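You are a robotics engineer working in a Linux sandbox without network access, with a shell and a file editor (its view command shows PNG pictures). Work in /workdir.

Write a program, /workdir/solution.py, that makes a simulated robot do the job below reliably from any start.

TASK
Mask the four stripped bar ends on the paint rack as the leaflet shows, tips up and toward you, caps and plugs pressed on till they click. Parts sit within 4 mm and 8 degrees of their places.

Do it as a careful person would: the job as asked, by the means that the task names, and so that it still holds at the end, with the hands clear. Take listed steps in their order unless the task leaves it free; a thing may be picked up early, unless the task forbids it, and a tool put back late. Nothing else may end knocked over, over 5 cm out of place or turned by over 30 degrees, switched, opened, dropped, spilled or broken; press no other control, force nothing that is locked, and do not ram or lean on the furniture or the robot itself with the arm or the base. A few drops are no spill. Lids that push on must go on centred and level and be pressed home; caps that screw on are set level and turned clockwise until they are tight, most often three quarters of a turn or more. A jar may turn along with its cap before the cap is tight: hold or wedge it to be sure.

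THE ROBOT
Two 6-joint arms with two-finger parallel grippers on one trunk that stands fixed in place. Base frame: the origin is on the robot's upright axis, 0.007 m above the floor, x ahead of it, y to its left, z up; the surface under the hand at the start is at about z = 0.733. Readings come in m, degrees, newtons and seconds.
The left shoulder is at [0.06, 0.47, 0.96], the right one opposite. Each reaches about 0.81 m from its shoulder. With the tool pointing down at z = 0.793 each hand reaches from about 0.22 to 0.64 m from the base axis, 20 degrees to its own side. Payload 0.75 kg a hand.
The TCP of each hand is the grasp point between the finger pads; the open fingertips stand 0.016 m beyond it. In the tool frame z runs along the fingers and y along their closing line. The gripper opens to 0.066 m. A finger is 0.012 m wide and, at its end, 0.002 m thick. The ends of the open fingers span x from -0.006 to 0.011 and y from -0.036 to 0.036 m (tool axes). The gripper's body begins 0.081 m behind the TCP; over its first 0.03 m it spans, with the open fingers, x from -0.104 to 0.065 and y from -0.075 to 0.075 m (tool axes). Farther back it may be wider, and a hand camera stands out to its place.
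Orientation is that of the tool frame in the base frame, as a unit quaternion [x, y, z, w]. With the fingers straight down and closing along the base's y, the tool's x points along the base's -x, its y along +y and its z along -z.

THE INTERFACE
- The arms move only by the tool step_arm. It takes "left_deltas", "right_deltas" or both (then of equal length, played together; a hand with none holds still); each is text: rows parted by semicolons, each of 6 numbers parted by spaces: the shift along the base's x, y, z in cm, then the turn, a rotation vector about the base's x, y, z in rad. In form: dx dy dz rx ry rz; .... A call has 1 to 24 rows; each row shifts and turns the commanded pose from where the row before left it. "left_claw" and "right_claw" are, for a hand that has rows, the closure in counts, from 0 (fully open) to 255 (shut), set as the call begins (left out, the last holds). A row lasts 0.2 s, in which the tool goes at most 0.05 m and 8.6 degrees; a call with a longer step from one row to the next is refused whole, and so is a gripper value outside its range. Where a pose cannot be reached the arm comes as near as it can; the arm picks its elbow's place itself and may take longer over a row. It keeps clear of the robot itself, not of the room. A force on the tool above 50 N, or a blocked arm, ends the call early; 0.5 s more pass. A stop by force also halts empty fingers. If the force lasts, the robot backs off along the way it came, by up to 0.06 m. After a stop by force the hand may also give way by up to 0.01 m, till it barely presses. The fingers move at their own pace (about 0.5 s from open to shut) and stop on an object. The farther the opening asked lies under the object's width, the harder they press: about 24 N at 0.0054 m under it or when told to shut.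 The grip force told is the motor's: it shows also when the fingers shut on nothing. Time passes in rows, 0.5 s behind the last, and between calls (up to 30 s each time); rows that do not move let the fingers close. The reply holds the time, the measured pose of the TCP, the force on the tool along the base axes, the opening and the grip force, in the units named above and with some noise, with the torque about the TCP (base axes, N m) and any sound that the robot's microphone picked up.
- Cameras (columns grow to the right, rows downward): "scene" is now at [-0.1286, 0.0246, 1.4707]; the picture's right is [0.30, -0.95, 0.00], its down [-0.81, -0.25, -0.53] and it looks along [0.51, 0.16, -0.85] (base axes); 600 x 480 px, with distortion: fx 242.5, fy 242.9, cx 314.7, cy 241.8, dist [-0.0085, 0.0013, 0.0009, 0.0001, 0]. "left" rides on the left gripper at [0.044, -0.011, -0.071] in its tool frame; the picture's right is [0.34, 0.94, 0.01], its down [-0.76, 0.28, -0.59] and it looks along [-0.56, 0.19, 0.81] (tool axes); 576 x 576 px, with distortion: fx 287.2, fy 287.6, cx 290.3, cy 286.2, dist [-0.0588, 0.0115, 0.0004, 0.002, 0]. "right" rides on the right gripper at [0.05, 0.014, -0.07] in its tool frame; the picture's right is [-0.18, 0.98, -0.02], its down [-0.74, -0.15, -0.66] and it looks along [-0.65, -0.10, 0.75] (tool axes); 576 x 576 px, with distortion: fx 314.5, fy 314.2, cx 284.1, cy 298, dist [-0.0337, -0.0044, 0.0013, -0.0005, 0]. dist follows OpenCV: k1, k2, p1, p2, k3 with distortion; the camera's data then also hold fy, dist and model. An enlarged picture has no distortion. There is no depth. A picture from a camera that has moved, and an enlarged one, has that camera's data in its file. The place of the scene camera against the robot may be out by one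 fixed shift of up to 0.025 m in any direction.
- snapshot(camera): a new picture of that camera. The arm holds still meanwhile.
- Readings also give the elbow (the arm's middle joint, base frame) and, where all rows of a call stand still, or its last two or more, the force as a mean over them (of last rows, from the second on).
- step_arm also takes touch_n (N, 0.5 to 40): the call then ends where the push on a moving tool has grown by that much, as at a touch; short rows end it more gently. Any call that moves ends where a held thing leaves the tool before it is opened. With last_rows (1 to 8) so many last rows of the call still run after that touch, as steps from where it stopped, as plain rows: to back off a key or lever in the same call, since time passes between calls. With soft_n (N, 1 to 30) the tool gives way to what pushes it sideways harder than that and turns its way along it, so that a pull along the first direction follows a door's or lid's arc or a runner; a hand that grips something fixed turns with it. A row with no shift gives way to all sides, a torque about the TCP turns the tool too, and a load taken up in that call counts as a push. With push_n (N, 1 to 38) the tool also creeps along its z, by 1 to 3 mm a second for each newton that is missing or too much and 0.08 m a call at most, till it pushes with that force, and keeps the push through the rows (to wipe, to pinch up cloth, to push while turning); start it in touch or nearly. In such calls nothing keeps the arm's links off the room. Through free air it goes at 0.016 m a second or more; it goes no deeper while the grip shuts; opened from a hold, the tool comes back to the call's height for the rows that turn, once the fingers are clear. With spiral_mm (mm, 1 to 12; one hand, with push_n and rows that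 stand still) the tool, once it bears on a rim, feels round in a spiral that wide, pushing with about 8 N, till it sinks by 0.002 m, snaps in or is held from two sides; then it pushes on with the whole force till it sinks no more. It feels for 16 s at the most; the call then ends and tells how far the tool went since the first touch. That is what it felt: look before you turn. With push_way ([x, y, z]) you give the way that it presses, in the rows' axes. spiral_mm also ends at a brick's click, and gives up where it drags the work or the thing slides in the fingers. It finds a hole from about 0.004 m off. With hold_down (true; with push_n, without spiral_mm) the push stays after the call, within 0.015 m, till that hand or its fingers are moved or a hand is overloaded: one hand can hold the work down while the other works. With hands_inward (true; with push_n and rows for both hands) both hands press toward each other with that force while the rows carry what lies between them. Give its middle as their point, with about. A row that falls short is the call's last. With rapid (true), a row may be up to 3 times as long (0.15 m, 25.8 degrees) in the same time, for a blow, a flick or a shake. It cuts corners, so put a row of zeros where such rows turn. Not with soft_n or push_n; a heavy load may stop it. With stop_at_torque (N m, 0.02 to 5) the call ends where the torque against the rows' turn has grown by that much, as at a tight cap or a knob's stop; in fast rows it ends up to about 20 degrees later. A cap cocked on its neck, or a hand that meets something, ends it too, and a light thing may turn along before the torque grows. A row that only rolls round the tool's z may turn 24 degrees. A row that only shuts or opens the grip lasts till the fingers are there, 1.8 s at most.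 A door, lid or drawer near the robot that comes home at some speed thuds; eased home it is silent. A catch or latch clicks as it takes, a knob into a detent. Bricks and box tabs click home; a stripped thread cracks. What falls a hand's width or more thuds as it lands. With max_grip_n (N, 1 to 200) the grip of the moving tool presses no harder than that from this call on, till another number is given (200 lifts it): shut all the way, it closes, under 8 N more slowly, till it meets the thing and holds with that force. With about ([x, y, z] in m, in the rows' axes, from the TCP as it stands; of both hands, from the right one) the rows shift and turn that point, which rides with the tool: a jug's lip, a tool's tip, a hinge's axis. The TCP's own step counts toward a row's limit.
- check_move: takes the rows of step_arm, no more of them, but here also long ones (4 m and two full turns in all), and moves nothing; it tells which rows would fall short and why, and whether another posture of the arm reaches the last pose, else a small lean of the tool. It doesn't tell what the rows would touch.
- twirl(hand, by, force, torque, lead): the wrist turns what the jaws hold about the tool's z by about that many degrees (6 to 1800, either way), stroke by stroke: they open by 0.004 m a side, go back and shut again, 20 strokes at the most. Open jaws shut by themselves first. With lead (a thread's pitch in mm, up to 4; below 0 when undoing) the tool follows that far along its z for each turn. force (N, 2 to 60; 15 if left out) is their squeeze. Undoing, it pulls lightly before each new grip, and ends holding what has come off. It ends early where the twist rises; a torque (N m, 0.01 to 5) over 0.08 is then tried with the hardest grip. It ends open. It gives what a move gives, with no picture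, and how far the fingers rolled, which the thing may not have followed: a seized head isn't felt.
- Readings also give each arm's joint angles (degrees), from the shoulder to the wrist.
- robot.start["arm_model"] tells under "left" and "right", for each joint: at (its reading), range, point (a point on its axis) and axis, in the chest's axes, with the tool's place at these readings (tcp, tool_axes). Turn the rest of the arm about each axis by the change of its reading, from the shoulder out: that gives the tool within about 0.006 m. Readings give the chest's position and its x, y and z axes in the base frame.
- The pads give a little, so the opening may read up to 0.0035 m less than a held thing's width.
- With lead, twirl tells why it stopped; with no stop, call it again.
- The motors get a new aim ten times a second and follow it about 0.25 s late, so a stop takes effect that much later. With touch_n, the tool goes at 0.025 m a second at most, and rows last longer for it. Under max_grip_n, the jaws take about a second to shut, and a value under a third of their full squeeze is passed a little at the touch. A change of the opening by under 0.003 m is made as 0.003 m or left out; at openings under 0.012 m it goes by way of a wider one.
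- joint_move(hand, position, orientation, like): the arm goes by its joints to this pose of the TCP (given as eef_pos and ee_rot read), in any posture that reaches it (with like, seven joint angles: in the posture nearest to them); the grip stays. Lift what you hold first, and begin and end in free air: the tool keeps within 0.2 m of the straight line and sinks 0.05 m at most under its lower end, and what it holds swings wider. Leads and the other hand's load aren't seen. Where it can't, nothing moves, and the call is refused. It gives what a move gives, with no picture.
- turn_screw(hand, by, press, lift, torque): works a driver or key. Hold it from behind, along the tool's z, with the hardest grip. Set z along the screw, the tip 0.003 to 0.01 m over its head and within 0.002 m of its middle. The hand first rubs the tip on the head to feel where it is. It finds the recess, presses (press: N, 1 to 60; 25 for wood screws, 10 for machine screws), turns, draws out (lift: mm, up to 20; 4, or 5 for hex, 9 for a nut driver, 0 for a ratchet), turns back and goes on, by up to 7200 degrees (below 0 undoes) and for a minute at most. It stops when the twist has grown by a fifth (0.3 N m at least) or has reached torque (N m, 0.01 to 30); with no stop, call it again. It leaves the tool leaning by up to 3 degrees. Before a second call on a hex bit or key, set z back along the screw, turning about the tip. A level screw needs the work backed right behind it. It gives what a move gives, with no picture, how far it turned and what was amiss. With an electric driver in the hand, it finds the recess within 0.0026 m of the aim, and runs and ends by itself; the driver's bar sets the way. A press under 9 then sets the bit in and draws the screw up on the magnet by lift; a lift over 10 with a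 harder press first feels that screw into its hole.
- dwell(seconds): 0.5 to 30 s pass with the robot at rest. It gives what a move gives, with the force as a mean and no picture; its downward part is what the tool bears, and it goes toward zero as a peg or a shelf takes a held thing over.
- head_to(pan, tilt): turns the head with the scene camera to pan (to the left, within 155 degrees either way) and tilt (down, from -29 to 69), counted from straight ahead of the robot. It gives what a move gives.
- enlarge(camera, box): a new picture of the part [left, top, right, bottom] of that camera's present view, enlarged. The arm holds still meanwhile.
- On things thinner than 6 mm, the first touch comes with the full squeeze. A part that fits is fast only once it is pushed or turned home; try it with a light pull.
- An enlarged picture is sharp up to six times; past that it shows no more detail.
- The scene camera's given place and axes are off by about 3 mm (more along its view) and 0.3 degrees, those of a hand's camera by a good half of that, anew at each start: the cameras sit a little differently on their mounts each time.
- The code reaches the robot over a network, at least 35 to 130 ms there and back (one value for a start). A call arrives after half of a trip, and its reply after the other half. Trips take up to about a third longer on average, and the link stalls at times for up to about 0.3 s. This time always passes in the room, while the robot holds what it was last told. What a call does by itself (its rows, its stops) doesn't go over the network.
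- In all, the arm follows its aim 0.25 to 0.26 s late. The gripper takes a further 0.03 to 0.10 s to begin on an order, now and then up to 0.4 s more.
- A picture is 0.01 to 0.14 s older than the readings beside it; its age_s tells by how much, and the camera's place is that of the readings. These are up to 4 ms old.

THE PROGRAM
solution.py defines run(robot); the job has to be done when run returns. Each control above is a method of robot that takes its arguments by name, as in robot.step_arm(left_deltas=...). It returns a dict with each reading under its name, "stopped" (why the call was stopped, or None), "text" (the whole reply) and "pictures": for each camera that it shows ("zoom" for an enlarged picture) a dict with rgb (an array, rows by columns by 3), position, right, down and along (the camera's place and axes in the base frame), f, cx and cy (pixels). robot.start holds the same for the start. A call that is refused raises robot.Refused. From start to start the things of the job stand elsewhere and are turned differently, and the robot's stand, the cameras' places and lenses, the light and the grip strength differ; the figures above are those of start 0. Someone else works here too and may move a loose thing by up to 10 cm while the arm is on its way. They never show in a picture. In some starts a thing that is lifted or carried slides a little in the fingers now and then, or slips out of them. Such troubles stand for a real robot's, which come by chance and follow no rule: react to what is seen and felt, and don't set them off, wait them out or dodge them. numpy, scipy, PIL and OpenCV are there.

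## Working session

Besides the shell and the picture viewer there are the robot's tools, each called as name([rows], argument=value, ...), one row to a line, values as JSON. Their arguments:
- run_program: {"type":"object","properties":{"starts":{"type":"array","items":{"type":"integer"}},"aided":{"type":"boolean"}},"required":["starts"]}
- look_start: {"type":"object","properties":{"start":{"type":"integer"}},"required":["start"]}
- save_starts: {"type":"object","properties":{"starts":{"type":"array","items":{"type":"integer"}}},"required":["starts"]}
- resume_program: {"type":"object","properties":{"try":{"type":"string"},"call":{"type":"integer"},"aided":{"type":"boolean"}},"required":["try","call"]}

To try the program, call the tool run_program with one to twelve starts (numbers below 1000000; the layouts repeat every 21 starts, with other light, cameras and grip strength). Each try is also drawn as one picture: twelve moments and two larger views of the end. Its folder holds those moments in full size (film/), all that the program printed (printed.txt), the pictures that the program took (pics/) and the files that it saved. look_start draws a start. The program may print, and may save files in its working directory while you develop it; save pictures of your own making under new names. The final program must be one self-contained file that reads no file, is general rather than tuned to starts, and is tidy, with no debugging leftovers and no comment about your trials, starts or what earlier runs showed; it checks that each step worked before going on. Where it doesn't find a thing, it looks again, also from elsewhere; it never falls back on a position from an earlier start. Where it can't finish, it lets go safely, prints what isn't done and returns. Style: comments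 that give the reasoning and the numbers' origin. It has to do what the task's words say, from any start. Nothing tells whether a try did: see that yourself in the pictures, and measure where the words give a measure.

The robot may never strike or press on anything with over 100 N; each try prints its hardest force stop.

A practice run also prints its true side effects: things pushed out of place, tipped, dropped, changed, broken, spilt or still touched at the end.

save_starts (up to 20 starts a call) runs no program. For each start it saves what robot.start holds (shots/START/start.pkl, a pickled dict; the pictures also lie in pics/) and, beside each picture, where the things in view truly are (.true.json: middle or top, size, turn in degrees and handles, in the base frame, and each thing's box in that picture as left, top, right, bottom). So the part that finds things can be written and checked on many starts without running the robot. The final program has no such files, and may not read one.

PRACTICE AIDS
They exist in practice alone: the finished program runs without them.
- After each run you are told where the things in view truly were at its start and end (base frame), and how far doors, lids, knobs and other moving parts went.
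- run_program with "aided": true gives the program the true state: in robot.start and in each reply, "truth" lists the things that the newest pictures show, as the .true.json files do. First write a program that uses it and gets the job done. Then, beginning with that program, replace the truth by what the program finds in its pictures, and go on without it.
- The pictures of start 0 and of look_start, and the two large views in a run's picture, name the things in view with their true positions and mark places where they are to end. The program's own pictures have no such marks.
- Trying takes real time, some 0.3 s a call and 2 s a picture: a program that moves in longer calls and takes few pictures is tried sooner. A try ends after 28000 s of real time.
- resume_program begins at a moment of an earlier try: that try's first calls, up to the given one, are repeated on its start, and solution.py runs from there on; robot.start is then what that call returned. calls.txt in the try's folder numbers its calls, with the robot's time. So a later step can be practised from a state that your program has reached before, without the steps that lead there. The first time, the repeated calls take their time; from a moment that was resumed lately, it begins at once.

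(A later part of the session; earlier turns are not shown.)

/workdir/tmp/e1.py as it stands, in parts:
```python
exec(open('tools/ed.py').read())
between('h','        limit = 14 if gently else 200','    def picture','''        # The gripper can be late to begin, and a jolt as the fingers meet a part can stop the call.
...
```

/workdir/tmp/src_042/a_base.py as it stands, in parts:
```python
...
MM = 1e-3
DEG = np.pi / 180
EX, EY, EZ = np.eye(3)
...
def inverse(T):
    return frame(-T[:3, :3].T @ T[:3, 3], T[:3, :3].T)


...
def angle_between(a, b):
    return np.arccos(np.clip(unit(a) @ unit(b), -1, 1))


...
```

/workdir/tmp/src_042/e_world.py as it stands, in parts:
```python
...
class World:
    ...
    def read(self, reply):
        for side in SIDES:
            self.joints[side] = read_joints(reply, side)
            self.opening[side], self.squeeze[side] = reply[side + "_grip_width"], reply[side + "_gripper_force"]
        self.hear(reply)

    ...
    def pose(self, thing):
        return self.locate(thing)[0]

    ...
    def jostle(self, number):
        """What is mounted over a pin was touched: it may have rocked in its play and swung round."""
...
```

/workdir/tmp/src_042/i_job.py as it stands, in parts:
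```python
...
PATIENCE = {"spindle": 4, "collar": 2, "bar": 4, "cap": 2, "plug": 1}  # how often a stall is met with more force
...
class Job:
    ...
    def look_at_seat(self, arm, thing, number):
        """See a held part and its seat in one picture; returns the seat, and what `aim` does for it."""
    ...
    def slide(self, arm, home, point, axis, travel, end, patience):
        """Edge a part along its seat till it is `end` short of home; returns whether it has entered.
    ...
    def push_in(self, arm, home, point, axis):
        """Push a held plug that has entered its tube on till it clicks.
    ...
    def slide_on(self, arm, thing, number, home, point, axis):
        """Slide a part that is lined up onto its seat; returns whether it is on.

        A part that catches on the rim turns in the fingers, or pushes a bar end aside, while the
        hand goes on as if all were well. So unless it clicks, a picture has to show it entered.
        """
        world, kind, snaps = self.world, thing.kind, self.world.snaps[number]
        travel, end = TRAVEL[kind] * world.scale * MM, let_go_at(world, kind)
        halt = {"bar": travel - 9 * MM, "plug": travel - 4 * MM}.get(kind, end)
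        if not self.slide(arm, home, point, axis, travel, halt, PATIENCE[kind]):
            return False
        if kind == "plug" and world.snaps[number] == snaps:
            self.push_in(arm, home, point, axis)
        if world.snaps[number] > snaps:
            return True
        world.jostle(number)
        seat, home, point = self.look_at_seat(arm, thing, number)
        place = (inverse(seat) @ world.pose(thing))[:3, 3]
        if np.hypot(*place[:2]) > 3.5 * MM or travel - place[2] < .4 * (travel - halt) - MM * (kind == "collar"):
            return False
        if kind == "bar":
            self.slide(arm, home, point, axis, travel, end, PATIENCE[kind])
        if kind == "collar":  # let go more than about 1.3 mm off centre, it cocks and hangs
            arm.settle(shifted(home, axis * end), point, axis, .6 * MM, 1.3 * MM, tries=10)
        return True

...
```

```bash
cd /workdir && cat tools/bars.py && cat tools/log.sh && sed -n 255,295p src/i_job.py
```

```text
# stats of first entering of bar ends: turn in the fingers by grasp and posture
import re,glob,sys,numpy as np
np.set_printoptions(suppress=True,linewidth=200)
num=lambda s:[float(x) for x in re.findall(r'-?\d+\.?\d*',s)]
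R=[]
for f in sorted(sum((glob.glob('/workdir/runs/%s_start*/say.txt'%a) for a in sys.argv[1:]),[])):
    for blk in open(f).read().split('PLAN')[1:]:
        m=re.search(r' mount (\w+) bar\d carry\(\w+ ([\d.]+) pitch (-?\d+)',blk)
        if not m or ' slide ' not in blk: continue
        pre,post=blk[m.end():].split(' slide ',1);held=num(re.findall(r'held bar\d (.*)',pre)[-1])[:3];st=re.findall(r'(\d+) +[\d.]+ +settle (.*)',pre)[-1];s=num(st[1])
        t=re.search(r'sight bar\d q [\d.]+ #\d+/69 (.*)',post)
        if not t: continue
        t=num(t[1]);sl=post.split('\n')[0];see=re.findall(r'see \w+ (.*) wob',pre)[-1]
        R.append((f[14:26],int(st[0]),m[1][0],float(m[2]),int(m[3]),held,s[9],s[11],s[1:4],round(t[4],1),round(t[2],1),sl,see))
for r in R:
    if abs(r[9])>2.5 or '*' in r[11]: print(*r[:-1],'|',re.sub(r'/\d+','',r[-1])[:90])
print(len(R));e=np.array([(r[6],abs(r[9])>3) for r in R])
for a,b in((0,40),(40,50),(50,60),(60,70),(70,180)): k=(e[:,0]>=a)&(e[:,0]<b);print(a,b,k.sum(),e[k,1].sum())
e=np.array([(r[4],r[5][0]>0,abs(r[9])>3) for r in R])
for s in (0,1): print('ring at +x' if s else 'ring at -x',[(int(p),int(((e[:,0]==p)&(e[:,1]==s)).sum()),int(e[(e[:,0]==p)&(e[:,1]==s),2].sum())) for p in np.unique(e[e[:,1]==s,0])])
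#!/bin/bash
# log.sh run [from] [to] [width]
grep -v '^  File\|^    [a-zA-Z~^]\|^   *[~^]' /workdir/runs/$1/say.txt | awk -v a=${2:-0} -v b=${3:-99999} '($1+0>=a && $1+0<=b) || $1!~/^[0-9]/' | sed 's/  */ /g;s/\[ /[/g;s/ \]/]/g' | cut -c1-${4:-170}
        arm.line(shifted(arm.tool, way))

    def pick(self, arm, thing, carry):
        world, kind = self.world, thing.kind
        width = WIDTH[kind] * world.scale * MM
        tool, way = self.approach(arm, thing, carry)
        self.descend(arm, tool, way)
        arm.grip(width - SQUEEZE[kind] * MM, gently=SQUEEZE[kind] < 5)
        if not (arm.holds and -4.5 * MM < arm.opening - width < 2 * MM):  # the pads give by up to 3.5 mm
            self.let_go(arm, way)
            raise Mishap("the fingers missed the %s" % kind)
        held = inverse(arm.tool) @ tool @ carry.held
        turn = rot(EY * twist_between(carry.held, held)[4])
        slid = (apply(held @ inverse(carry.held), PAD) - PAD) * [1, 0, 1]
        held = frame(PAD + slid, turn) @ frame(-PAD) @ carry.held
        to_origin = lever(held[:3, 3] - PAD)
        world.put_in_hand(thing, arm.side, held, to_origin @ spread([.5, .4, .5], [1, 1.5, 1]) @ to_origin.T)
        arm.line(shifted(arm.tool, way))
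        self.look_at_held(arm, thing)

    def aim(self, arm, thing, pose):
        """The tool pose that puts the held part at this pose, and the part's origin in the tool."""
        now = self.world.pose(thing)
        held = inverse(arm.tool) @ now
        return same_spin(thing.kind, pose, now) @ inverse(held), held[:3, 3]

    def bring(self, arm, thing, carry, way):
        """Carry the held part to that far short of the carry's end."""
        held = same_spin(thing.kind, inverse(arm.tool) @ self.world.pose(thing), carry.held)
        self.travel(arm, shifted(carry.end @ inverse(held), way))

    def set_down(self, arm, thing, carry):
        world, kind = self.world, thing.kind
        self.bring(arm, thing, carry, EZ * 20 * MM)
        with suppress(Mishap):  # even a part that doesn't show is safest on the table
            self.look_at_held(arm, thing)
        tool, point = self.aim(arm, thing, carry.end)
        arm.line(shifted(tool, EZ * 3 * MM), 8 * MM)
        arm.settle(shifted(tool, EZ * 3 * MM), point, across=3 * MM, along=2 * MM)
        arm.line(tool, strain=STILL)
        pose = world.pose(thing)
```

```bash
cd /workdir && grep -n "def posture_cost" -A32 src/g_plan.py
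```

```text
181:def posture_cost(q, spare=1):
182-    """Keeps away from a stretched or folded elbow and a straight wrist, where small moves go badly."""
183-    elbow, wrist = q[..., 2] / DEG, abs(q[..., 4]) / DEG
184-    beyond = (60 - elbow) / 18, (elbow - 140) / 15, (30 - wrist) / 15
185-    cost = (np.maximum(beyond, 0) ** 2).sum(0) + .1 * q[..., 3] ** 2 + .05 * q[..., 5] ** 2
186-    margin = spare * np.array([8, 1, 8, 8, 8, 8]) * DEG
187-    fine = ((q > JOINT_LOW + margin) & (q < JOINT_HIGH - margin)).all(-1) & (elbow > 22 + 6 * spare) & (wrist > 5 + 5 * spare)
188-    return np.where(fine, cost, np.inf)
189-
190-
191-class Room:
192-    """What the hand has to keep clear of: the table, the clutter, the things and the parts planned as (kind, seat)."""
193-
194-    def __init__(self, world, clutter, without=(), planned=()):
195-        self.world, self.clutter = world, clutter
196-        self.bodies = [(thing.shape, world.pose(thing)) for thing in world.known() if thing not in without and not thing.hand]
197-        self.bodies += [(SHAPES[kind], world.seat(kind, number)) for kind, number in planned]
198-        skins = [world.skin(shape, pose) for shape, pose in self.bodies]
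199-        self.points, self.ends = np.vstack(skins), np.cumsum([len(skin) for skin in skins])
200-        self.tree = cKDTree(self.points, balanced_tree=False, compact_nodes=True)
201-        self.top = self.points[:, 2].max()
202-
203-    def gaps(self, points):
204-        """Each point's distance from the table, the robot's shelf and the things, up to 25 mm; below zero inside them."""
205-        shelf = np.linalg.norm(np.maximum(points[:, ::2] - SHELF, 0), axis=1) - SHELF_GAP
206-        gaps = np.minimum(np.minimum(points[:, 2] - self.world.table, shelf), .025)
207-        low = np.flatnonzero(points[:, 2] < self.top + .025)
208-        distances, nearest = self.tree.query(points[low], distance_upper_bound=.025)
209-        owners = np.searchsorted(self.ends, nearest, "right")
210-        for owner in np.unique(owners[distances < .015]):
211-            (shape, pose), own = self.bodies[owner], owners == owner
212-            distances[own] *= np.where(shape.contains(apply(inverse(pose), points[low[own]]) / self.world.scale), -1, 1)
213-        gaps[low] = np.minimum(gaps[low], distances)
```

```bash
cd /workdir && grep -n "Setback\|MISHAP\|mishap" runs/042_start458/say.txt | head; grep -n " mount .* bar" runs/042_start458/say.txt | cut -c1-140
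```

```text
363: 346  541.5    MISHAP the bar doesn't show on its seat
542: 510  849.3    MISHAP a pose is out of the right arm's reach
342: 325  512.1  mount right bar3 carry(right 6.4 pitch -32 from [ 0.629 -0.135  0.744] to [0.602 0.049 0.798]) 1
423: 383  636.2  mount right bar3 carry(right 3.6 pitch -40 from [ 0.491 -0.1    0.743] to [0.602 0.049 0.798]) 1
457: 425  716.8  mount left bar1 carry(left 1.2 pitch 16 from [ 0.369 -0.052  0.743] to [0.589 0.108 0.797]) 2
489: 456  763.9  mount left bar0 carry(left 1.3 pitch -8 from [0.428 0.297 0.743] to [0.576 0.167 0.797]) 3
522: 492  825.7  mount right bar2 carry(right 3.3 pitch -40 from [ 0.646 -0.071  0.743] to [ 0.615 -0.01   0.797]) 0
586: 544  907.0  mount right bar2 carry(right 2.8 pitch -24 from [ 0.47  -0.27   0.743] to [ 0.615 -0.01   0.797]) 0
```

```bash
cd /workdir && tools/log.sh 042_start458 325 347 200; echo; tools/log.sh 042_start458 492 512 200
```

```text
 325 512.1 see right collar0:84/6 bar2:73/0 rack2:96/1 spindle1:87/1 wob [0.5 0.4 -0.1] [-0.1 0. 0.1]
 325 512.1 sight bar3 q 0.57 #34/69 [-0.2 -0.2 0.5] [0.3 0.3 0.3]
 325 512.1 held bar3 [50.5 1.4 53.5] [-0.1 0.2 -0.3] w 20.3
 325 512.1 mount right bar3 carry(right 6.4 pitch -32 from [0.629 -0.135 0.744] to [0.602 0.049 0.798]) 1
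 326 517.5 travel right [0.533 0.033 0.869] [1.1 0.9 2.8] [-0.1 -0.1 0.3] q [50. 62. 28. -15. 60. -136.] cpu 0.1
 327 517.5 see right collar0:78/2 collar1:89/1 plug1:81/0 plug2:80/0 collar2:83/1 bar2:65/6 spindle2:82/1 collar3:85/2 spindle3:80/1 plug0:83/1 rack2:92/2 spindle1:70/2 holder3:97/4 spindle0:80/1 bar1
 327 517.5 sight bar3 q 0.65 #34/69 [-0.2 0. -0.] [-0.5 -0.4 0.]
 327 517.5 held bar3 [50.7 1.4 53.9] [0.1 -0.1 -0.2] w 20.3
 328 520.1 line [0.5323 0.0323 0.8581] [-1.5 -1.2 -3.9] [-0.2 0. 0.1] F [23.6 26.8 -3.6] w 20.3/26.8
 332 524.8 settle 4 [0.1 0.4 -0.4] [-0. -0. -0.1] q [51. 62. 33. -16. 57. -134.]
 333 524.8 see right collar1:86/0 plug2:82/1 collar2:85/0 collar0:80/1 bar2:63/1 plug1:81/0 spindle2:85/0 spindle1:73/1 collar3:86/0 rack2:92/1 plug0:84/1 spindle3:80/0 holder3:98/3 bar1:74/2 bar0:67/
 333 524.8 sight bar3 q 0.63 #34/69 [-0. 0. 0.2] [-0.2 -0. -0.]
 333 524.8 held bar3 [50.8 1.4 53.9] [0.2 -0.1 -0.1] w 20.3
 335 527.7 settle 2 [0.1 0.1 -0.] [0.1 -0.1 -0.2] q [51. 62. 34. -16. 56. -133.]
 337 530.0 slide 28.1/1.4 22.4/1.8
 338 530.0 see right collar1:87/0 collar0:82/1 collar2:87/1 plug1:85/1 plug2:85/1 plug0:82/0 bar2:69/20 spindle1:80/1 spindle2:80/0 spindle3:82/0 rack2:89/1 collar3:84/0 bar0:62/3 holder3:93/2 bar1:84
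 338 530.0 sight bar3 q 0.67 #35/69 [-0.6 1. 7.] [2.2 6.1 -0.6]
 338 530.0 held bar3 [55. 1.5 48.3] [-0. 0. -0.] w 20.3
 342 536.6 slide 30.3/2.1 19.7/4.4* 5.4/5.7* 0.8/4.6*
 344 538.9 grip 31.5 F [-18.9 -22.3 1.1] w 31.2/0.0
 345 541.5 line [0.5298 0.0325 0.8759] [-0.2 -1.1 -1.9] [-0.3 -0.2 0.2] F [2. 1.5 2.4] w 31.2/0.2
 346 541.5 see right collar2:86/1 collar1:88/1 plug1:85/0 plug0:81/1 collar0:73/3 plug2:80/1 spindle1:70/1 spindle2:81/1 bar2:68/5 spindle3:79/0 holder3:98/1 bar0:59/5 spindle0:76/0 rack2:77/4 wob [-0
 346 541.5 sight bar3 None None
 346 541.5 sight bar3 None None
 346 541.5 MISHAP the bar doesn't show on its seat
 346 541.5 free_hands
 346 541.5 take_stock
 346 541.5 overview

 492 825.7 see right rack2:97/2 spindle1:72/0 collar3:88/5 MISS collar0 wob [0.2 0.2 -0.2] [-0.1 0. -0.1]
 492 825.7 sight bar2 q 0.63 #34/69 [-0.7 -0.2 0.8] [-0. 0.2 0.1]
 492 825.7 held bar2 [34.1 -0.2 52.2] [0. 0.2 -0.1] w 20.3
 492 825.7 mount right bar2 carry(right 3.3 pitch -40 from [0.646 -0.071 0.743] to [0.615 -0.01 0.797]) 0
 493 829.3 travel right [0.557 -0.023 0.866] [0.2 1.2 3.2] [0.1 -0.3 0.3] q [49. 51. 55. -33. 44. -126.] cpu 0.1
 494 829.3 see right bar1:82/6 bar3:70/2 spindle2:77/0 spindle0:66/1 bar0:73/5 collar2:72/4 collar1:87/2 spindle3:69/1 collar3:54/5 spindle1:51/0 MISS collar0 wob [0.1 0.3 0.2] [-0. 0.1 -0.1] | bar1 m
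 494 829.3 sight bar2 q 0.61 #34/69 [-0. -0.1 0.1] [-0.1 -0. 0.]
 494 829.3 held bar2 [34.1 -0.2 52.2] [0.1 0.2 -0.] w 20.3
 495 831.9 line [0.5568 -0.0228 0.8559] [-1.3 -1. -0.8] [-0.3 0.1 -0.] F [-13.6 -16.2 2.6] w 20.3/27.0
 495 831.9 settle 0 [-1.3 -1. -0.8] [-0.3 0.1 -0.] q [49. 52. 56. -34. 44. -125.]
 496 831.9 see right collar2:71/9 bar1:82/3 bar3:75/1 spindle0:79/1 spindle2:76/2 bar0:76/42 collar1:76/7 rack2:88/0 collar3:65/2 MISS collar0 wob [0.2 0.2 0.2] [-0. 0. -0.]
 496 831.9 sight bar2 q 0.66 #34/69 [-0.1 -0.1 0.3] [-0.3 0.4 -0.]
 496 831.9 held bar2 [34.3 -0.2 52.] [0.2 0.5 0.1] w 20.3
 502 839.4 settle 6 [0.3 0.6 0.8] [-0. 0.2 -0.] q [49. 53. 54. -33. 44. -126.]
 505 843.7 slide 35.7/1.6 32.0/1.2* 22.1/1.8*
 506 843.7 see right collar3:73/3 bar3:77/1 spindle0:79/0 bar1:75/3 spindle2:73/2 collar2:63/2 rack2:82/0 spindle1:50/1 wob [0.2 0.3 0.3] [-0. 0. -0.]
 506 843.7 sight bar2 q 0.62 #40/69 [-0. 1. 23.2] [4.1 25.1 -1.2]
 506 843.7 held bar2 [49.2 0.9 34.2] [-0. 0. -0.] w 20.3
 508 847.5 line [0.5568 -0.0228 0.858] [0.1 -2.2 -7.] [-0.4 0.7 -0.5] F [12.7 15.3 -5.2] w 20.3/26.5
 509 849.3 line [0.5568 -0.0228 0.858] [1.5 -0.1 -0.7] [0.2 -0.2 -0.] F [7.6 8.7 -8.] w 20.3/27.2
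 510 849.3 see right bar1:77/1 bar3:74/0 spindle2:72/1 spindle0:75/1 bar0:79/4 collar2:76/1 collar1:77/5 collar3:56/2 rack2:79/0 MISS spindle1,collar0 wob [0. 0.3 0.1] [-0. 0. -0.]
 510 849.3 sight bar2 q 0.63 #34/69 [0.2 0. 0.3] [0.2 -0.5 0.2]
 510 849.3 held bar2 [49.2 0.9 33.8] [0. -0.2 -0.] w 20.3
 510 849.3 MISHAP a pose is out of the right arm's reach
 510 849.3 free_hands
 510 849.3 put_away right bar2
 510 849.3 set_down right bar2 carry(right 1.5 pitch -15 from [0.47 -0.27 0.743] to [0.47 -0.27 0.743])
 512 856.6 travel right [0.469 -0.213 0.782] [2.4 0.2 7.1] [-0.9 -0. 0.2] q [38. 44. 78. -17. 67. -44.] cpu 0.1
```

```bash
cd /workdir && export OMP_NUM_THREADS=1 && cat > tmp/e.py <<'EOF'
exec(open('tools/ed.py').read())
old=open('src/i_job.py').read()
a=old.index('        halt = {"bar": travel - 9 * MM')
b=old.index('        if kind == "collar":  # let go more than')
new='''        halts = {"bar": [travel - 9 * MM, end], "plug": [travel - 4 * MM]}.get(kind, [end])
        for halt in halts:
            if not self.slide(arm, home, point, axis, travel, halt, PATIENCE[kind]):
                return False
            if kind == "plug" and world.snaps[number] == snaps:
                self.push_in(arm, home, point, axis)
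            if world.snaps[number] > snaps:
                return True
            world.jostle(number)
            seat, home, point = self.look_at_seat(arm, thing, number)
            place = inverse(seat) @ world.pose(thing)
            aside, depth = np.hypot(*place[:2, 3]), travel - place[2, 3]
            cocked = kind == "bar" and depth < 10 * MM and angle_between(place[:3, 2], EZ) > 5 * DEG
            if cocked or aside > 3.5 * MM or depth < .4 * (travel - halts[0]) - MM * (kind == "collar"):
                return False
'''
open('src/i_job.py','w').write(old[:a]+new+old[b:])
EOF
python tmp/e.py && python tools/build.py dev - && timeout 400 python -u tools/mock.py 3 2>&1 | tail -12 | cut -c1-200
```

```text
2893 lines
All four bar ends are masked.
mock 3 calls 589 93s mounted 20 snapped 8 skew [-0.4, -0.2, 0.2, 0.6] hits [('cap0', 402), ('cap2', 436), ('holder3', 495), ('holder3', 518), ('holder3', 540), ('holder3', 564)]
```

run_program(starts=[443,446,447,448,449,451,454,459,461,471,473,479])

```text
start 443: the program ran to its end; ended at 1267 s after 767 calls; force stops 0; side effects: none; picture: runs/043_start443/film.png
truly, at the start (base frame, m): wooden spindle middle [0.314, 0.245, 0.77], turned 38.0 degrees; masking collar middle [0.529, -0.008, 0.741], turned 127.0 degrees; stripped bar end middle [0.56, 0.305, 0.756], turned -171.0 degrees; wooden spindle middle [0.698, 0.3, 0.77], turned 176.0 degrees; masking collar middle [0.366, -0.164, 0.741], turned 105.0 degrees; stripped bar end middle [0.572, 0.209, 0.756], turned -179.0 degrees; wooden spindle middle [0.346, -0.265, 0.77], turned 69.0 degrees; masking collar middle [0.462, -0.262, 0.741], turned -163.0 degrees; stripped bar end middle [0.581, -0.146, 0.756], turned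 169.0 degrees; wooden spindle middle [0.463, -0.197, 0.77], turned 145.0 degrees; masking collar middle [0.561, 0.148, 0.741], turned -79.0 degrees; stripped bar end middle [0.591, -0.223, 0.756], turned 176.0 degrees; masking cap middle [0.445, 0.06, 0.744], turned -155.0 degrees; masking plug middle [0.334, 0.097, 0.754], turned 4.0 degrees; masking cap middle [0.547, -0.066, 0.744], turned -37.0 degrees; masking plug middle [0.345, 0.056, 0.754], turned -92.0 degrees
truly, at the end (base frame, m): wooden spindle middle [0.62, 0.076, 0.787], turned 73.0 degrees; masking collar middle [0.62, 0.076, 0.786], turned 155.0 degrees; stripped bar end middle [0.579, 0.074, 0.808], turned -176.0 degrees; wooden spindle middle [0.616, 0.134, 0.787], turned 161.0 degrees; stripped bar end middle [0.575, 0.131, 0.808], turned -177.0 degrees; stripped bar end middle [0.583, 0.015, 0.808], turned -176.0 degrees; masking collar middle [0.616, 0.134, 0.786], turned -109.0 degrees; stripped bar end middle [0.587, -0.042, 0.808], turned -175.0 degrees; masking cap middle [0.615, 0.134, 0.82], turned -151.0 degrees; masking plug middle [0.509, 0.069, 0.822], turned -105.0 degrees; masking cap middle [0.627, -0.039, 0.82], turned -74.0 degrees; masking plug middle [0.514, 0.01, 0.822], turned 142.0 degrees; masking cap middle [0.623, 0.018, 0.82], turned 146.0 degrees; masking plug middle [0.505, 0.127, 0.822], turned -93.0 degrees; masking cap middle [0.619, 0.076, 0.82], turned 149.0 degrees; masking plug middle [0.518, -0.047, 0.822], turned 93.0 degrees
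All four bar ends are masked.

start 446: the program ran to its end; ended at 1374 s after 913 calls; force stops 0; side effects: none; picture: runs/043_start446/film.png
truly, at the start (base frame, m): wooden spindle middle [0.329, 0.268, 0.777], turned -139.0 degrees; masking collar middle [0.468, 0.184, 0.747], turned 175.0 degrees; stripped bar end middle [0.559, 0.353, 0.762], turned 179.0 degrees; wooden spindle middle [0.397, 0.426, 0.777], turned 120.0 degrees; masking collar middle [0.541, 0.051, 0.747], turned 153.0 degrees; stripped bar end middle [0.556, 0.28, 0.762], turned 168.0 degrees; wooden spindle middle [0.466, 0.139, 0.777], turned -157.0 degrees; masking collar middle [0.365, -0.127, 0.747], turned -124.0 degrees; stripped bar end middle [0.584, -0.076, 0.762], turned 180.0 degrees; wooden spindle middle [0.454, -0.087, 0.777], turned 42.0 degrees; masking collar middle [0.411, 0.236, 0.747], turned -170.0 degrees; stripped bar end middle [0.427, 0.064, 0.762], turned -90.0 degrees; masking cap middle [0.511, 0.22, 0.75], turned -131.0 degrees; masking plug middle [0.659, -0.126, 0.76], turned -87.0 degrees; masking cap middle [0.566, -0.019, 0.75], turned -41.0 degrees; masking plug middle [0.618, -0.139, 0.76], turned 4.0 degrees
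truly, at the end (base frame, m): wooden spindle middle [0.616, 0.209, 0.794], turned -175.0 degrees; masking collar middle [0.617, 0.209, 0.792], turned -140.0 degrees; stripped bar end middle [0.575, 0.207, 0.815], turned -177.0 degrees; wooden spindle middle [0.628, 0.034, 0.794], turned 30.0 degrees; stripped bar end middle [0.579, 0.148, 0.815], turned -176.0 degrees; wooden spindle middle [0.62, 0.151, 0.794], turned -168.0 degrees; masking collar middle [0.624, 0.093, 0.792], turned -116.0 degrees; stripped bar end middle [0.587, 0.032, 0.815], turned -176.0 degrees; wooden spindle middle [0.624, 0.093, 0.794], turned 59.0 degrees; masking collar middle [0.628, 0.035, 0.792], turned -177.0 degrees; stripped bar end middle [0.583, 0.091, 0.815], turned -176.0 degrees; masking cap middle [0.624, 0.093, 0.827], turned -107.0 degrees; masking plug middle [0.504, 0.202, 0.829], turned 49.0 degrees; masking cap middle [0.628, 0.034, 0.827], turned -76.0 degrees; masking plug middle [0.508, 0.143, 0.83], turned -90.0 degrees; masking cap middle [0.62, 0.151, 0.827], turned -129.0 degrees
Setback: the right arm was stopped in row 2 (right hand): the held thing left the tool; the commanded pose is now the measured one
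Setback: a pose is out of the right arm's reach
All four bar ends are masked.

start 447: the program ran to its end; ended at 1180 s after 744 calls; force stops 0; side effects: none; picture: runs/043_start447/film.png
truly, at the start (base frame, m): wooden spindle middle [0.336, 0.1, 0.78], turned 65.0 degrees; masking collar middle [0.517, -0.122, 0.747], turned -109.0 degrees; stripped bar end middle [0.551, 0.15, 0.765], turned 174.0 degrees; wooden spindle middle [0.423, 0.136, 0.78], turned 173.0 degrees; masking collar middle [0.322, -0.222, 0.747], turned 147.0 degrees; stripped bar end middle [0.573, 0.087, 0.765], turned -177.0 degrees; wooden spindle middle [0.394, -0.189, 0.78], turned 169.0 degrees; masking collar middle [0.321, -0.323, 0.747], turned -79.0 degrees; stripped bar end middle [0.53, -0.26, 0.765], turned 158.0 degrees; wooden spindle middle [0.518, -0.446, 0.78], turned -28.0 degrees; masking collar middle [0.471, -0.057, 0.747], turned -151.0 degrees; stripped bar end middle [0.53, -0.362, 0.765], turned -174.0 degrees; masking cap middle [0.394, 0.033, 0.751], turned 132.0 degrees; masking plug middle [0.297, -0.012, 0.762], turned -94.0 degrees; masking cap middle [0.477, -0.184, 0.751], turned 14.0 degrees; masking plug middle [0.295, -0.06, 0.762], turned -157.0 degrees
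truly, at the end (base frame, m): wooden spindle middle [0.594, -0.064, 0.799], turned -16.0 degrees; stripped bar end middle [0.549, -0.061, 0.823], turned 176.0 degrees; wooden spindle middle [0.598, 0.001, 0.799], turned -180.0 degrees; masking collar middle [0.594, -0.064, 0.798], turned 155.0 degrees; stripped bar end middle [0.552, 0.004, 0.823], turned 176.0 degrees; wooden spindle middle [0.587, -0.193, 0.799], turned 160.0 degrees; stripped bar end middle [0.545, -0.126, 0.823], turned 176.0 degrees; stripped bar end middle [0.541, -0.191, 0.823], turned 177.0 degrees; masking cap middle [0.59, -0.129, 0.836], turned 111.0 degrees; masking plug middle [0.474, 0.01, 0.839], turned 138.0 degrees; masking cap middle [0.597, 0.001, 0.836], turned 39.0 degrees; masking plug middle [0.471, -0.057, 0.84], turned -56.0 degrees; masking cap middle [0.593, -0.064, 0.836], turned 160.0 degrees; masking plug middle [0.463, -0.187, 0.84], turned -39.0 degrees; masking cap middle [0.586, -0.193, 0.836], turned 66.0 degrees; masking plug middle [0.467, -0.121, 0.839], turned 125.0 degrees
All four bar ends are masked.

start 448: the program ran to its end; ended at 1290 s after 830 calls; force stops 1, the hardest at 50 N; side effects: none; picture: runs/043_start448/film.png
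truly, at the start (base frame, m): wooden spindle middle [0.446, 0.133, 0.769], turned 172.0 degrees; masking collar middle [0.394, -0.039, 0.738], turned -133.0 degrees; stripped bar end middle [0.314, -0.099, 0.754], turned 98.0 degrees; wooden spindle middle [0.652, 0.055, 0.769], turned 56.0 degrees; masking collar middle [0.337, 0.265, 0.738], turned -100.0 degrees; stripped bar end middle [0.557, 0.158, 0.754], turned -175.0 degrees; wooden spindle middle [0.536, 0.111, 0.769], turned -53.0 degrees; masking collar middle [0.415, -0.191, 0.738], turned 60.0 degrees; stripped bar end middle [0.557, -0.19, 0.754], turned 176.0 degrees; wooden spindle middle [0.502, -0.325, 0.769], turned 131.0 degrees; masking collar middle [0.459, -0.092, 0.738], turned 178.0 degrees; stripped bar end middle [0.54, -0.247, 0.754], turned 179.0 degrees; masking cap middle [0.477, 0.015, 0.741], turned -145.0 degrees; masking plug middle [0.494, 0.221, 0.752], turned -68.0 degrees; masking cap middle [0.369, 0.186, 0.741], turned -124.0 degrees; masking plug middle [0.54, 0.219, 0.752], turned 116.0 degrees
truly, at the end (base frame, m): wooden spindle middle [0.593, -0.048, 0.787], turned 126.0 degrees; masking collar middle [0.593, -0.049, 0.786], turned -62.0 degrees; stripped bar end middle [0.552, 0.015, 0.81], turned 177.0 degrees; wooden spindle middle [0.595, 0.013, 0.787], turned 59.0 degrees; masking collar middle [0.598, 0.074, 0.786], turned -134.0 degrees; stripped bar end middle [0.554, 0.076, 0.81], turned 177.0 degrees; wooden spindle middle [0.597, 0.075, 0.787], turned -73.0 degrees; masking collar middle [0.595, 0.013, 0.786], turned 67.0 degrees; stripped bar end middle [0.55, -0.047, 0.81], turned 179.0 degrees; stripped bar end middle [0.548, -0.109, 0.81],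 turned 179.0 degrees; masking cap middle [0.593, -0.048, 0.823], turned -174.0 degrees; masking plug middle [0.475, -0.045, 0.826], turned -28.0 degrees; masking cap middle [0.595, 0.013, 0.823], turned -102.0 degrees; masking plug middle [0.477, 0.019, 0.826], turned -49.0 degrees; masking cap middle [0.597, 0.075, 0.823], turned -43.0 degrees; masking plug middle [0.479, 0.079, 0.826], turned 164.0 degrees
All four bar ends are masked.

start 449: the program ran to its end; ended at 1385 s after 862 calls; force stops 0; side effects: none; picture: runs/043_start449/film.png
truly, at the start (base frame, m): wooden spindle middle [0.374, -0.019, 0.773], turned 139.0 degrees; masking collar middle [0.63, -0.054, 0.74], turned -25.0 degrees; stripped bar end middle [0.532, 0.158, 0.757], turned 8.0 degrees; wooden spindle middle [0.373, 0.062, 0.773], turned 153.0 degrees; masking collar middle [0.354, 0.105, 0.74], turned -103.0 degrees; stripped bar end middle [0.287, -0.067, 0.757], turned -87.0 degrees; wooden spindle middle [0.465, -0.15, 0.773], turned -60.0 degrees; masking collar middle [0.506, -0.347, 0.74], turned -12.0 degrees; stripped bar end middle [0.543, -0.211, 0.757], turned 177.0 degrees; wooden spindle middle [0.404, -0.33, 0.773], turned 93.0 degrees; masking collar middle [0.484, 0.074, 0.74], turned -145.0 degrees; stripped bar end middle [0.529, -0.275, 0.757], turned -167.0 degrees; masking cap middle [0.306, 0.128, 0.744], turned -16.0 degrees; masking plug middle [0.461, 0.224, 0.755], turned 164.0 degrees; masking cap middle [0.321, 0.234, 0.744], turned -166.0 degrees; masking plug middle [0.508, 0.221, 0.755], turned 110.0 degrees
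truly, at the end (base frame, m): wooden spindle middle [0.573, 0.013, 0.791], turned 128.0 degrees; masking collar middle [0.575, -0.051, 0.79], turned -57.0 degrees; stripped bar end middle [0.527, 0.075, 0.815], turned -179.0 degrees; wooden spindle middle [0.572, 0.076, 0.791], turned 143.0 degrees; masking collar middle [0.573, 0.013, 0.79], turned -7.0 degrees; stripped bar end middle [0.528, 0.013, 0.815], turned -180.0 degrees; wooden spindle middle [0.576, -0.114, 0.791], turned -50.0 degrees; masking collar middle [0.576, -0.114, 0.79], turned 61.0 degrees; stripped bar end middle [0.529, -0.052, 0.815], turned -179.0 degrees; wooden spindle middle [0.574, -0.051, 0.791], turned 59.0 degrees; masking collar middle [0.572, 0.077, 0.79], turned -156.0 degrees; stripped bar end middle [0.531, -0.116, 0.815], turned -178.0 degrees; masking cap middle [0.574, -0.051, 0.828], turned -41.0 degrees; masking plug middle [0.454, -0.118, 0.831], turned 159.0 degrees; masking cap middle [0.572, 0.013, 0.828], turned 149.0 degrees; masking plug middle [0.451, 0.013, 0.831], turned -49.0 degrees
All four bar ends are masked.

start 451: the program ran to its end; ended at 1293 s after 841 calls; force stops 0; side effects: none; picture: runs/043_start451/film.png
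truly, at the start (base frame, m): wooden spindle middle [0.412, 0.151, 0.782], turned -177.0 degrees; masking collar middle [0.443, 0.037, 0.751], turned 112.0 degrees; stripped bar end middle [0.532, 0.147, 0.767], turned 9.0 degrees; wooden spindle middle [0.401, 0.249, 0.782], turned 162.0 degrees; masking collar middle [0.529, 0.076, 0.751], turned 114.0 degrees; stripped bar end middle [0.351, -0.048, 0.767], turned 75.0 degrees; wooden spindle middle [0.453, -0.325, 0.782], turned -164.0 degrees; masking collar middle [0.404, -0.042, 0.751], turned 0.0 degrees; stripped bar end middle [0.555, -0.198, 0.767], turned 178.0 degrees; wooden spindle middle [0.402, -0.183, 0.782], turned -59.0 degrees; masking collar middle [0.565, -0.064, 0.751], turned 80.0 degrees; stripped bar end middle [0.557, -0.291, 0.767], turned 173.0 degrees; masking cap middle [0.487, -0.046, 0.755], turned 33.0 degrees; masking plug middle [0.638, 0.23, 0.765], turned 173.0 degrees; masking cap middle [0.505, 0.266, 0.755], turned 40.0 degrees; masking plug middle [0.594, 0.223, 0.765], turned 77.0 degrees
truly, at the end (base frame, m): wooden spindle middle [0.614, 0.003, 0.799], turned 158.0 degrees; masking collar middle [0.617, -0.116, 0.798], turned 63.0 degrees; stripped bar end middle [0.571, 0.003, 0.821], turned -179.0 degrees; wooden spindle middle [0.612, 0.062, 0.799], turned 80.0 degrees; masking collar middle [0.612, 0.063, 0.798], turned 97.0 degrees; stripped bar end middle [0.57, 0.062, 0.821], turned -179.0 degrees; masking collar middle [0.614, 0.003, 0.798], turned 82.0 degrees; stripped bar end middle [0.573, -0.058, 0.821], turned -179.0 degrees; wooden spindle middle [0.616, -0.116, 0.799], turned -27.0 degrees; stripped bar end middle [0.574, -0.117, 0.821], turned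 -179.0 degrees; masking cap middle [0.614, -0.057, 0.833], turned 6.0 degrees; masking plug middle [0.501, -0.059, 0.836], turned -162.0 degrees; masking cap middle [0.611, 0.062, 0.833], turned -98.0 degrees; masking plug middle [0.502, -0.118, 0.836], turned 157.0 degrees; masking cap middle [0.616, -0.116, 0.833], turned 167.0 degrees; masking plug middle [0.499, 0.002, 0.836], turned -38.0 degrees
Setback: the cap isn't where it was
All four bar ends are masked.

start 454: the program ran to its end; ended at 1284 s after 787 calls; force stops 1, the hardest at 50 N; side effects: none; picture: runs/043_start454/film.png
truly, at the start (base frame, m): wooden spindle middle [0.46, 0.052, 0.777], turned 9.0 degrees; masking collar middle [0.521, -0.183, 0.745], turned 163.0 degrees; stripped bar end middle [0.551, 0.182, 0.762], turned -166.0 degrees; wooden spindle middle [0.585, 0.262, 0.777], turned -110.0 degrees; masking collar middle [0.482, -0.063, 0.745], turned 8.0 degrees; stripped bar end middle [0.562, 0.1, 0.762], turned 175.0 degrees; wooden spindle middle [0.412, -0.261, 0.777], turned -128.0 degrees; masking collar middle [0.426, -0.36, 0.745], turned -158.0 degrees; stripped bar end middle [0.58, -0.226, 0.762], turned -177.0 degrees; wooden spindle middle [0.358, -0.308, 0.777], turned -143.0 degrees; masking collar middle [0.531, -0.025, 0.745], turned 149.0 degrees; stripped bar end middle [0.326, -0.126, 0.762], turned -95.0 degrees; masking cap middle [0.444, 0.243, 0.749], turned 56.0 degrees; masking plug middle [0.654, -0.287, 0.759], turned 109.0 degrees; masking cap middle [0.355, 0.086, 0.749], turned -125.0 degrees; masking plug middle [0.608, -0.292, 0.759], turned -98.0 degrees
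truly, at the end (base frame, m): wooden spindle middle [0.616, -0.089, 0.795], turned -45.0 degrees; stripped bar end middle [0.571, -0.028, 0.818], turned -179.0 degrees; wooden spindle middle [0.614, 0.036, 0.795], turned 176.0 degrees; stripped bar end middle [0.569, 0.035, 0.818], turned 179.0 degrees; stripped bar end middle [0.573, -0.152, 0.818], turned -179.0 degrees; masking collar middle [0.616, -0.089, 0.794], turned 166.0 degrees; stripped bar end middle [0.572, -0.091, 0.818], turned -178.0 degrees; masking cap middle [0.613, 0.035, 0.831], turned -47.0 degrees; masking plug middle [0.498, -0.153, 0.833], turned 91.0 degrees; masking cap middle [0.616, -0.089, 0.831], turned -166.0 degrees; masking plug middle [0.495, -0.03, 0.833], turned 73.0 degrees; masking cap middle [0.614, -0.027, 0.831], turned 94.0 degrees; masking plug middle [0.494, 0.035, 0.833], turned -145.0 degrees; masking cap middle [0.617, -0.152, 0.831], turned -53.0 degrees; masking plug middle [0.496, -0.093, 0.834], turned -113.0 degrees; middle drill bush middle [0.332, 0.467, 0.762], turned -89.0 degrees
All four bar ends are masked.

start 459: the program ran to its end; ended at 1245 s after 795 calls; force stops 2, the hardest at 50 N; side effects: none; picture: runs/043_start459/film.png
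truly, at the start (base frame, m): wooden spindle middle [0.381, 0.113, 0.786], turned 167.0 degrees; masking collar middle [0.515, 0.112, 0.753], turned 177.0 degrees; stripped bar end middle [0.495, 0.318, 0.77], turned -154.0 degrees; wooden spindle middle [0.389, 0.171, 0.786], turned -164.0 degrees; masking collar middle [0.397, -0.029, 0.753], turned -156.0 degrees; stripped bar end middle [0.519, 0.21, 0.77], turned 174.0 degrees; wooden spindle middle [0.417, 0.064, 0.786], turned -96.0 degrees; masking collar middle [0.475, 0.16, 0.753], turned 19.0 degrees; stripped bar end middle [0.528, -0.129, 0.77], turned -177.0 degrees; wooden spindle middle [0.534, -0.078, 0.786], turned -82.0 degrees; masking collar middle [0.685, -0.25, 0.753], turned -71.0 degrees; stripped bar end middle [0.537, -0.205, 0.77], turned 177.0 degrees; masking cap middle [0.322, 0.26, 0.757], turned 142.0 degrees; masking plug middle [0.309, 0.152, 0.768], turned -148.0 degrees; masking cap middle [0.503, -0.006, 0.757], turned -102.0 degrees; masking plug middle [0.311, 0.104, 0.768], turned 130.0 degrees
truly, at the end (base frame, m): wooden spindle middle [0.574, 0.022, 0.804], turned 96.0 degrees; masking collar middle [0.568, 0.086, 0.803], turned 156.0 degrees; stripped bar end middle [0.515, 0.144, 0.828], turned -175.0 degrees; wooden spindle middle [0.56, 0.149, 0.804], turned -151.0 degrees; masking collar middle [0.574, 0.023, 0.803], turned -103.0 degrees; stripped bar end middle [0.522, 0.081, 0.828], turned -174.0 degrees; wooden spindle middle [0.567, 0.086, 0.804], turned -84.0 degrees; masking collar middle [0.56, 0.149, 0.803], turned 4.0 degrees; stripped bar end middle [0.529, 0.017, 0.828], turned -173.0 degrees; wooden spindle middle [0.582, -0.041, 0.804], turned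 -66.0 degrees; stripped bar end middle [0.537, -0.047, 0.828], turned -173.0 degrees; masking cap middle [0.56, 0.149, 0.841], turned 88.0 degrees; masking plug middle [0.445, 0.074, 0.844], turned 95.0 degrees; masking cap middle [0.566, 0.086, 0.841], turned -105.0 degrees; masking plug middle [0.438, 0.136, 0.844], turned 15.0 degrees; masking cap middle [0.581, -0.041, 0.841], turned 11.0 degrees
Setback: the fingers missed the collar
All four bar ends are masked.

start 461: the program ran to its end; ended at 1432 s after 842 calls; force stops 0; side effects: none; picture: runs/043_start461/film.png
truly, at the start (base frame, m): wooden spindle middle [0.346, 0.127, 0.778], turned 83.0 degrees; masking collar middle [0.426, -0.087, 0.744], turned -20.0 degrees; stripped bar end middle [0.543, 0.102, 0.762], turned -160.0 degrees; wooden spindle middle [0.412, 0.222, 0.778], turned 25.0 degrees; masking collar middle [0.468, -0.055, 0.744], turned -64.0 degrees; stripped bar end middle [0.323, -0.025, 0.762], turned -88.0 degrees; wooden spindle middle [0.338, -0.194, 0.778], turned -33.0 degrees; masking collar middle [0.398, 0.084, 0.744], turned 107.0 degrees; stripped bar end middle [0.527, -0.25, 0.762], turned 161.0 degrees; wooden spindle middle [0.297, -0.341, 0.778], turned 167.0 degrees; masking collar middle [0.369, -0.329, 0.744], turned -153.0 degrees; stripped bar end middle [0.546, -0.338, 0.762], turned -173.0 degrees; masking cap middle [0.341, 0.222, 0.748], turned 127.0 degrees; masking plug middle [0.613, 0.198, 0.759], turned -28.0 degrees; masking cap middle [0.542, -0.03, 0.748], turned 129.0 degrees; masking plug middle [0.564, 0.197, 0.759], turned -125.0 degrees
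truly, at the end (base frame, m): wooden spindle middle [0.597, -0.11, 0.798], turned 51.0 degrees; masking collar middle [0.599, 0.024, 0.796], turned 52.0 degrees; stripped bar end middle [0.551, 0.024, 0.823], turned 179.0 degrees; wooden spindle middle [0.598, 0.024, 0.798], turned -17.0 degrees; masking collar middle [0.596, -0.177, 0.796], turned -70.0 degrees; stripped bar end middle [0.549, -0.11, 0.823], turned -180.0 degrees; wooden spindle middle [0.596, -0.177, 0.798], turned 22.0 degrees; masking collar middle [0.597, -0.11, 0.796], turned 94.0 degrees; stripped bar end middle [0.55, -0.043, 0.822], turned -180.0 degrees; stripped bar end middle [0.548, -0.176, 0.823], turned 179.0 degrees; masking cap middle [0.597, 0.024, 0.836], turned 101.0 degrees; masking plug middle [0.469, -0.11, 0.839], turned -2.0 degrees; masking cap middle [0.596, -0.043, 0.836], turned 117.0 degrees; masking plug middle [0.468, -0.175, 0.839], turned 88.0 degrees; masking cap middle [0.595, -0.177, 0.836], turned 74.0 degrees; masking plug middle [0.47, 0.026, 0.84], turned 126.0 degrees
All four bar ends are masked.

start 471: the program ran to its end; ended at 1085 s after 716 calls; force stops 0; side effects: none; picture: runs/043_start471/film.png
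truly, at the start (base frame, m): wooden spindle middle [0.422, 0.294, 0.776], turned 132.0 degrees; masking collar middle [0.702, 0.25, 0.745], turned -99.0 degrees; stripped bar end middle [0.56, 0.276, 0.761], turned 157.0 degrees; wooden spindle middle [0.43, 0.131, 0.776], turned 147.0 degrees; masking collar middle [0.518, 0.077, 0.745], turned -67.0 degrees; stripped bar end middle [0.49, -0.151, 0.761], turned 171.0 degrees; wooden spindle middle [0.504, -0.096, 0.776], turned 162.0 degrees; masking collar middle [0.453, 0.042, 0.745], turned 162.0 degrees; stripped bar end middle [0.328, 0.184, 0.761], turned -90.0 degrees; wooden spindle middle [0.365, -0.01, 0.776], turned -173.0 degrees; masking collar middle [0.277, -0.008, 0.745], turned -15.0 degrees; stripped bar end middle [0.512, -0.215, 0.761], turned 169.0 degrees; masking cap middle [0.422, -0.036, 0.748], turned 180.0 degrees; masking plug middle [0.616, 0.15, 0.758], turned 72.0 degrees; masking cap middle [0.633, 0.045, 0.748], turned 21.0 degrees; masking plug middle [0.575, 0.17, 0.758], turned -72.0 degrees
truly, at the end (base frame, m): wooden spindle middle [0.579, 0.039, 0.793], turned 37.0 degrees; masking collar middle [0.579, 0.04, 0.792], turned -92.0 degrees; stripped bar end middle [0.547, 0.107, 0.816], turned 170.0 degrees; wooden spindle middle [0.589, 0.1, 0.793], turned -168.0 degrees; masking collar middle [0.589, 0.099, 0.792], turned -51.0 degrees; stripped bar end middle [0.517, -0.073, 0.816], turned 170.0 degrees; wooden spindle middle [0.569, -0.021, 0.793], turned 117.0 degrees; masking collar middle [0.57, -0.021, 0.792], turned 123.0 degrees; stripped bar end middle [0.537, 0.046, 0.816], turned 171.0 degrees; wooden spindle middle [0.56, -0.081, 0.794], turned 167.0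 degrees; masking collar middle [0.559, -0.08, 0.792], turned -75.0 degrees; stripped bar end middle [0.527, -0.014, 0.816], turned 172.0 degrees; masking cap middle [0.559, -0.081, 0.828], turned -146.0 degrees; masking plug middle [0.464, 0.057, 0.831], turned 107.0 degrees; masking cap middle [0.588, 0.1, 0.828], turned 53.0 degrees; masking plug middle [0.474, 0.12, 0.831], turned -55.0 degrees
All four bar ends are masked.

start 473: the program ran to its end; ended at 1319 s after 824 calls; force stops 0; side effects: none; picture: runs/043_start473/film.png
truly, at the start (base frame, m): wooden spindle middle [0.385, 0.057, 0.783], turned -126.0 degrees; masking collar middle [0.474, -0.265, 0.753], turned -121.0 degrees; stripped bar end middle [0.366, -0.192, 0.769], turned 105.0 degrees; wooden spindle middle [0.321, 0.078, 0.783], turned -34.0 degrees; masking collar middle [0.443, -0.131, 0.753], turned -145.0 degrees; stripped bar end middle [0.522, 0.092, 0.769], turned -176.0 degrees; wooden spindle middle [0.559, -0.167, 0.783], turned -77.0 degrees; masking collar middle [0.43, -0.008, 0.753], turned 125.0 degrees; stripped bar end middle [0.587, -0.259, 0.769], turned 175.0 degrees; wooden spindle middle [0.515, -0.086, 0.783], turned -155.0 degrees; masking collar middle [0.491, 0.005, 0.753], turned 18.0 degrees; stripped bar end middle [0.601, -0.328, 0.769], turned -178.0 degrees; masking cap middle [0.375, 0.161, 0.756], turned 8.0 degrees; masking plug middle [0.474, 0.146, 0.766], turned -164.0 degrees; masking cap middle [0.303, 0.229, 0.756], turned 167.0 degrees; masking plug middle [0.515, 0.159, 0.766], turned -54.0 degrees
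truly, at the end (base frame, m): wooden spindle middle [0.605, -0.043, 0.8], turned -169.0 degrees; masking collar middle [0.594, 0.015, 0.798], turned -118.0 degrees; stripped bar end middle [0.564, -0.049, 0.821], turned -170.0 degrees; wooden spindle middle [0.595, 0.015, 0.8], turned 22.0 degrees; masking collar middle [0.605, -0.043, 0.799], turned 138.0 degrees; stripped bar end middle [0.554, 0.008, 0.821], turned -170.0 degrees; wooden spindle middle [0.624, -0.157, 0.8], turned -80.0 degrees; masking collar middle [0.624, -0.157, 0.799], turned 70.0 degrees; stripped bar end middle [0.584, -0.164, 0.821], turned -170.0 degrees; masking collar middle [0.614, -0.1, 0.798], turned 21.0 degrees; stripped bar end middle [0.574, -0.107, 0.821], turned -169.0 degrees; masking cap middle [0.604, -0.043, 0.833], turned -18.0 degrees; masking plug middle [0.515, -0.177, 0.836], turned -33.0 degrees; masking cap middle [0.594, 0.015, 0.833], turned 48.0 degrees; masking plug middle [0.485, -0.004, 0.835], turned -92.0 degrees; masking cap middle [0.623, -0.157, 0.833], turned -91.0 degrees
All four bar ends are masked.

start 479: the program ran to its end; ended at 1257 s after 800 calls; force stops 0; side effects: none; picture: runs/043_start479/film.png
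truly, at the start (base frame, m): wooden spindle middle [0.275, 0.259, 0.778], turned 8.0 degrees; masking collar middle [0.388, 0.069, 0.748], turned 15.0 degrees; stripped bar end middle [0.357, -0.008, 0.764], turned 105.0 degrees; wooden spindle middle [0.44, 0.034, 0.778], turned 178.0 degrees; masking collar middle [0.425, 0.173, 0.748], turned -114.0 degrees; stripped bar end middle [0.465, 0.313, 0.764], turned 18.0 degrees; wooden spindle middle [0.436, -0.124, 0.778], turned -108.0 degrees; masking collar middle [0.478, -0.178, 0.748], turned -95.0 degrees; stripped bar end middle [0.606, -0.087, 0.764], turned -152.0 degrees; wooden spindle middle [0.555, -0.224, 0.778], turned 71.0 degrees; masking collar middle [0.554, -0.054, 0.748], turned -166.0 degrees; stripped bar end middle [0.587, -0.145, 0.764], turned -160.0 degrees; masking cap middle [0.252, 0.355, 0.751], turned 137.0 degrees; masking plug middle [0.567, 0.294, 0.761], turned -165.0 degrees; masking cap middle [0.347, 0.266, 0.751], turned -41.0 degrees; masking plug middle [0.528, 0.273, 0.761], turned -175.0 degrees
truly, at the end (base frame, m): wooden spindle middle [0.572, 0.171, 0.796], turned 73.0 degrees; masking collar middle [0.573, 0.171, 0.795], turned 77.0 degrees; stripped bar end middle [0.544, 0.102, 0.819], turned -168.0 degrees; wooden spindle middle [0.586, 0.112, 0.796], turned -171.0 degrees; masking collar middle [0.585, 0.112, 0.795], turned -63.0 degrees; stripped bar end middle [0.531, 0.162, 0.819], turned -168.0 degrees; stripped bar end middle [0.57, -0.015, 0.819], turned -168.0 degrees; masking collar middle [0.599, 0.053, 0.795], turned 171.0 degrees; stripped bar end middle [0.557, 0.044, 0.819], turned -168.0 degrees; masking cap middle [0.598, 0.053, 0.831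], turned 5.0 degrees; masking plug middle [0.486, 0.028, 0.834], turned 61.0 degrees; masking cap middle [0.572, 0.171, 0.831], turned -94.0 degrees; masking plug middle [0.499, -0.03, 0.834], turned -140.0 degrees; masking cap middle [0.611, -0.006, 0.831], turned -105.0 degrees; masking plug middle [0.459, 0.146, 0.834], turned -179.0 degrees; masking cap middle [0.585, 0.112, 0.831], turned -20.0 degrees
Setback: the fingers missed the collar
All four bar ends are masked.
```

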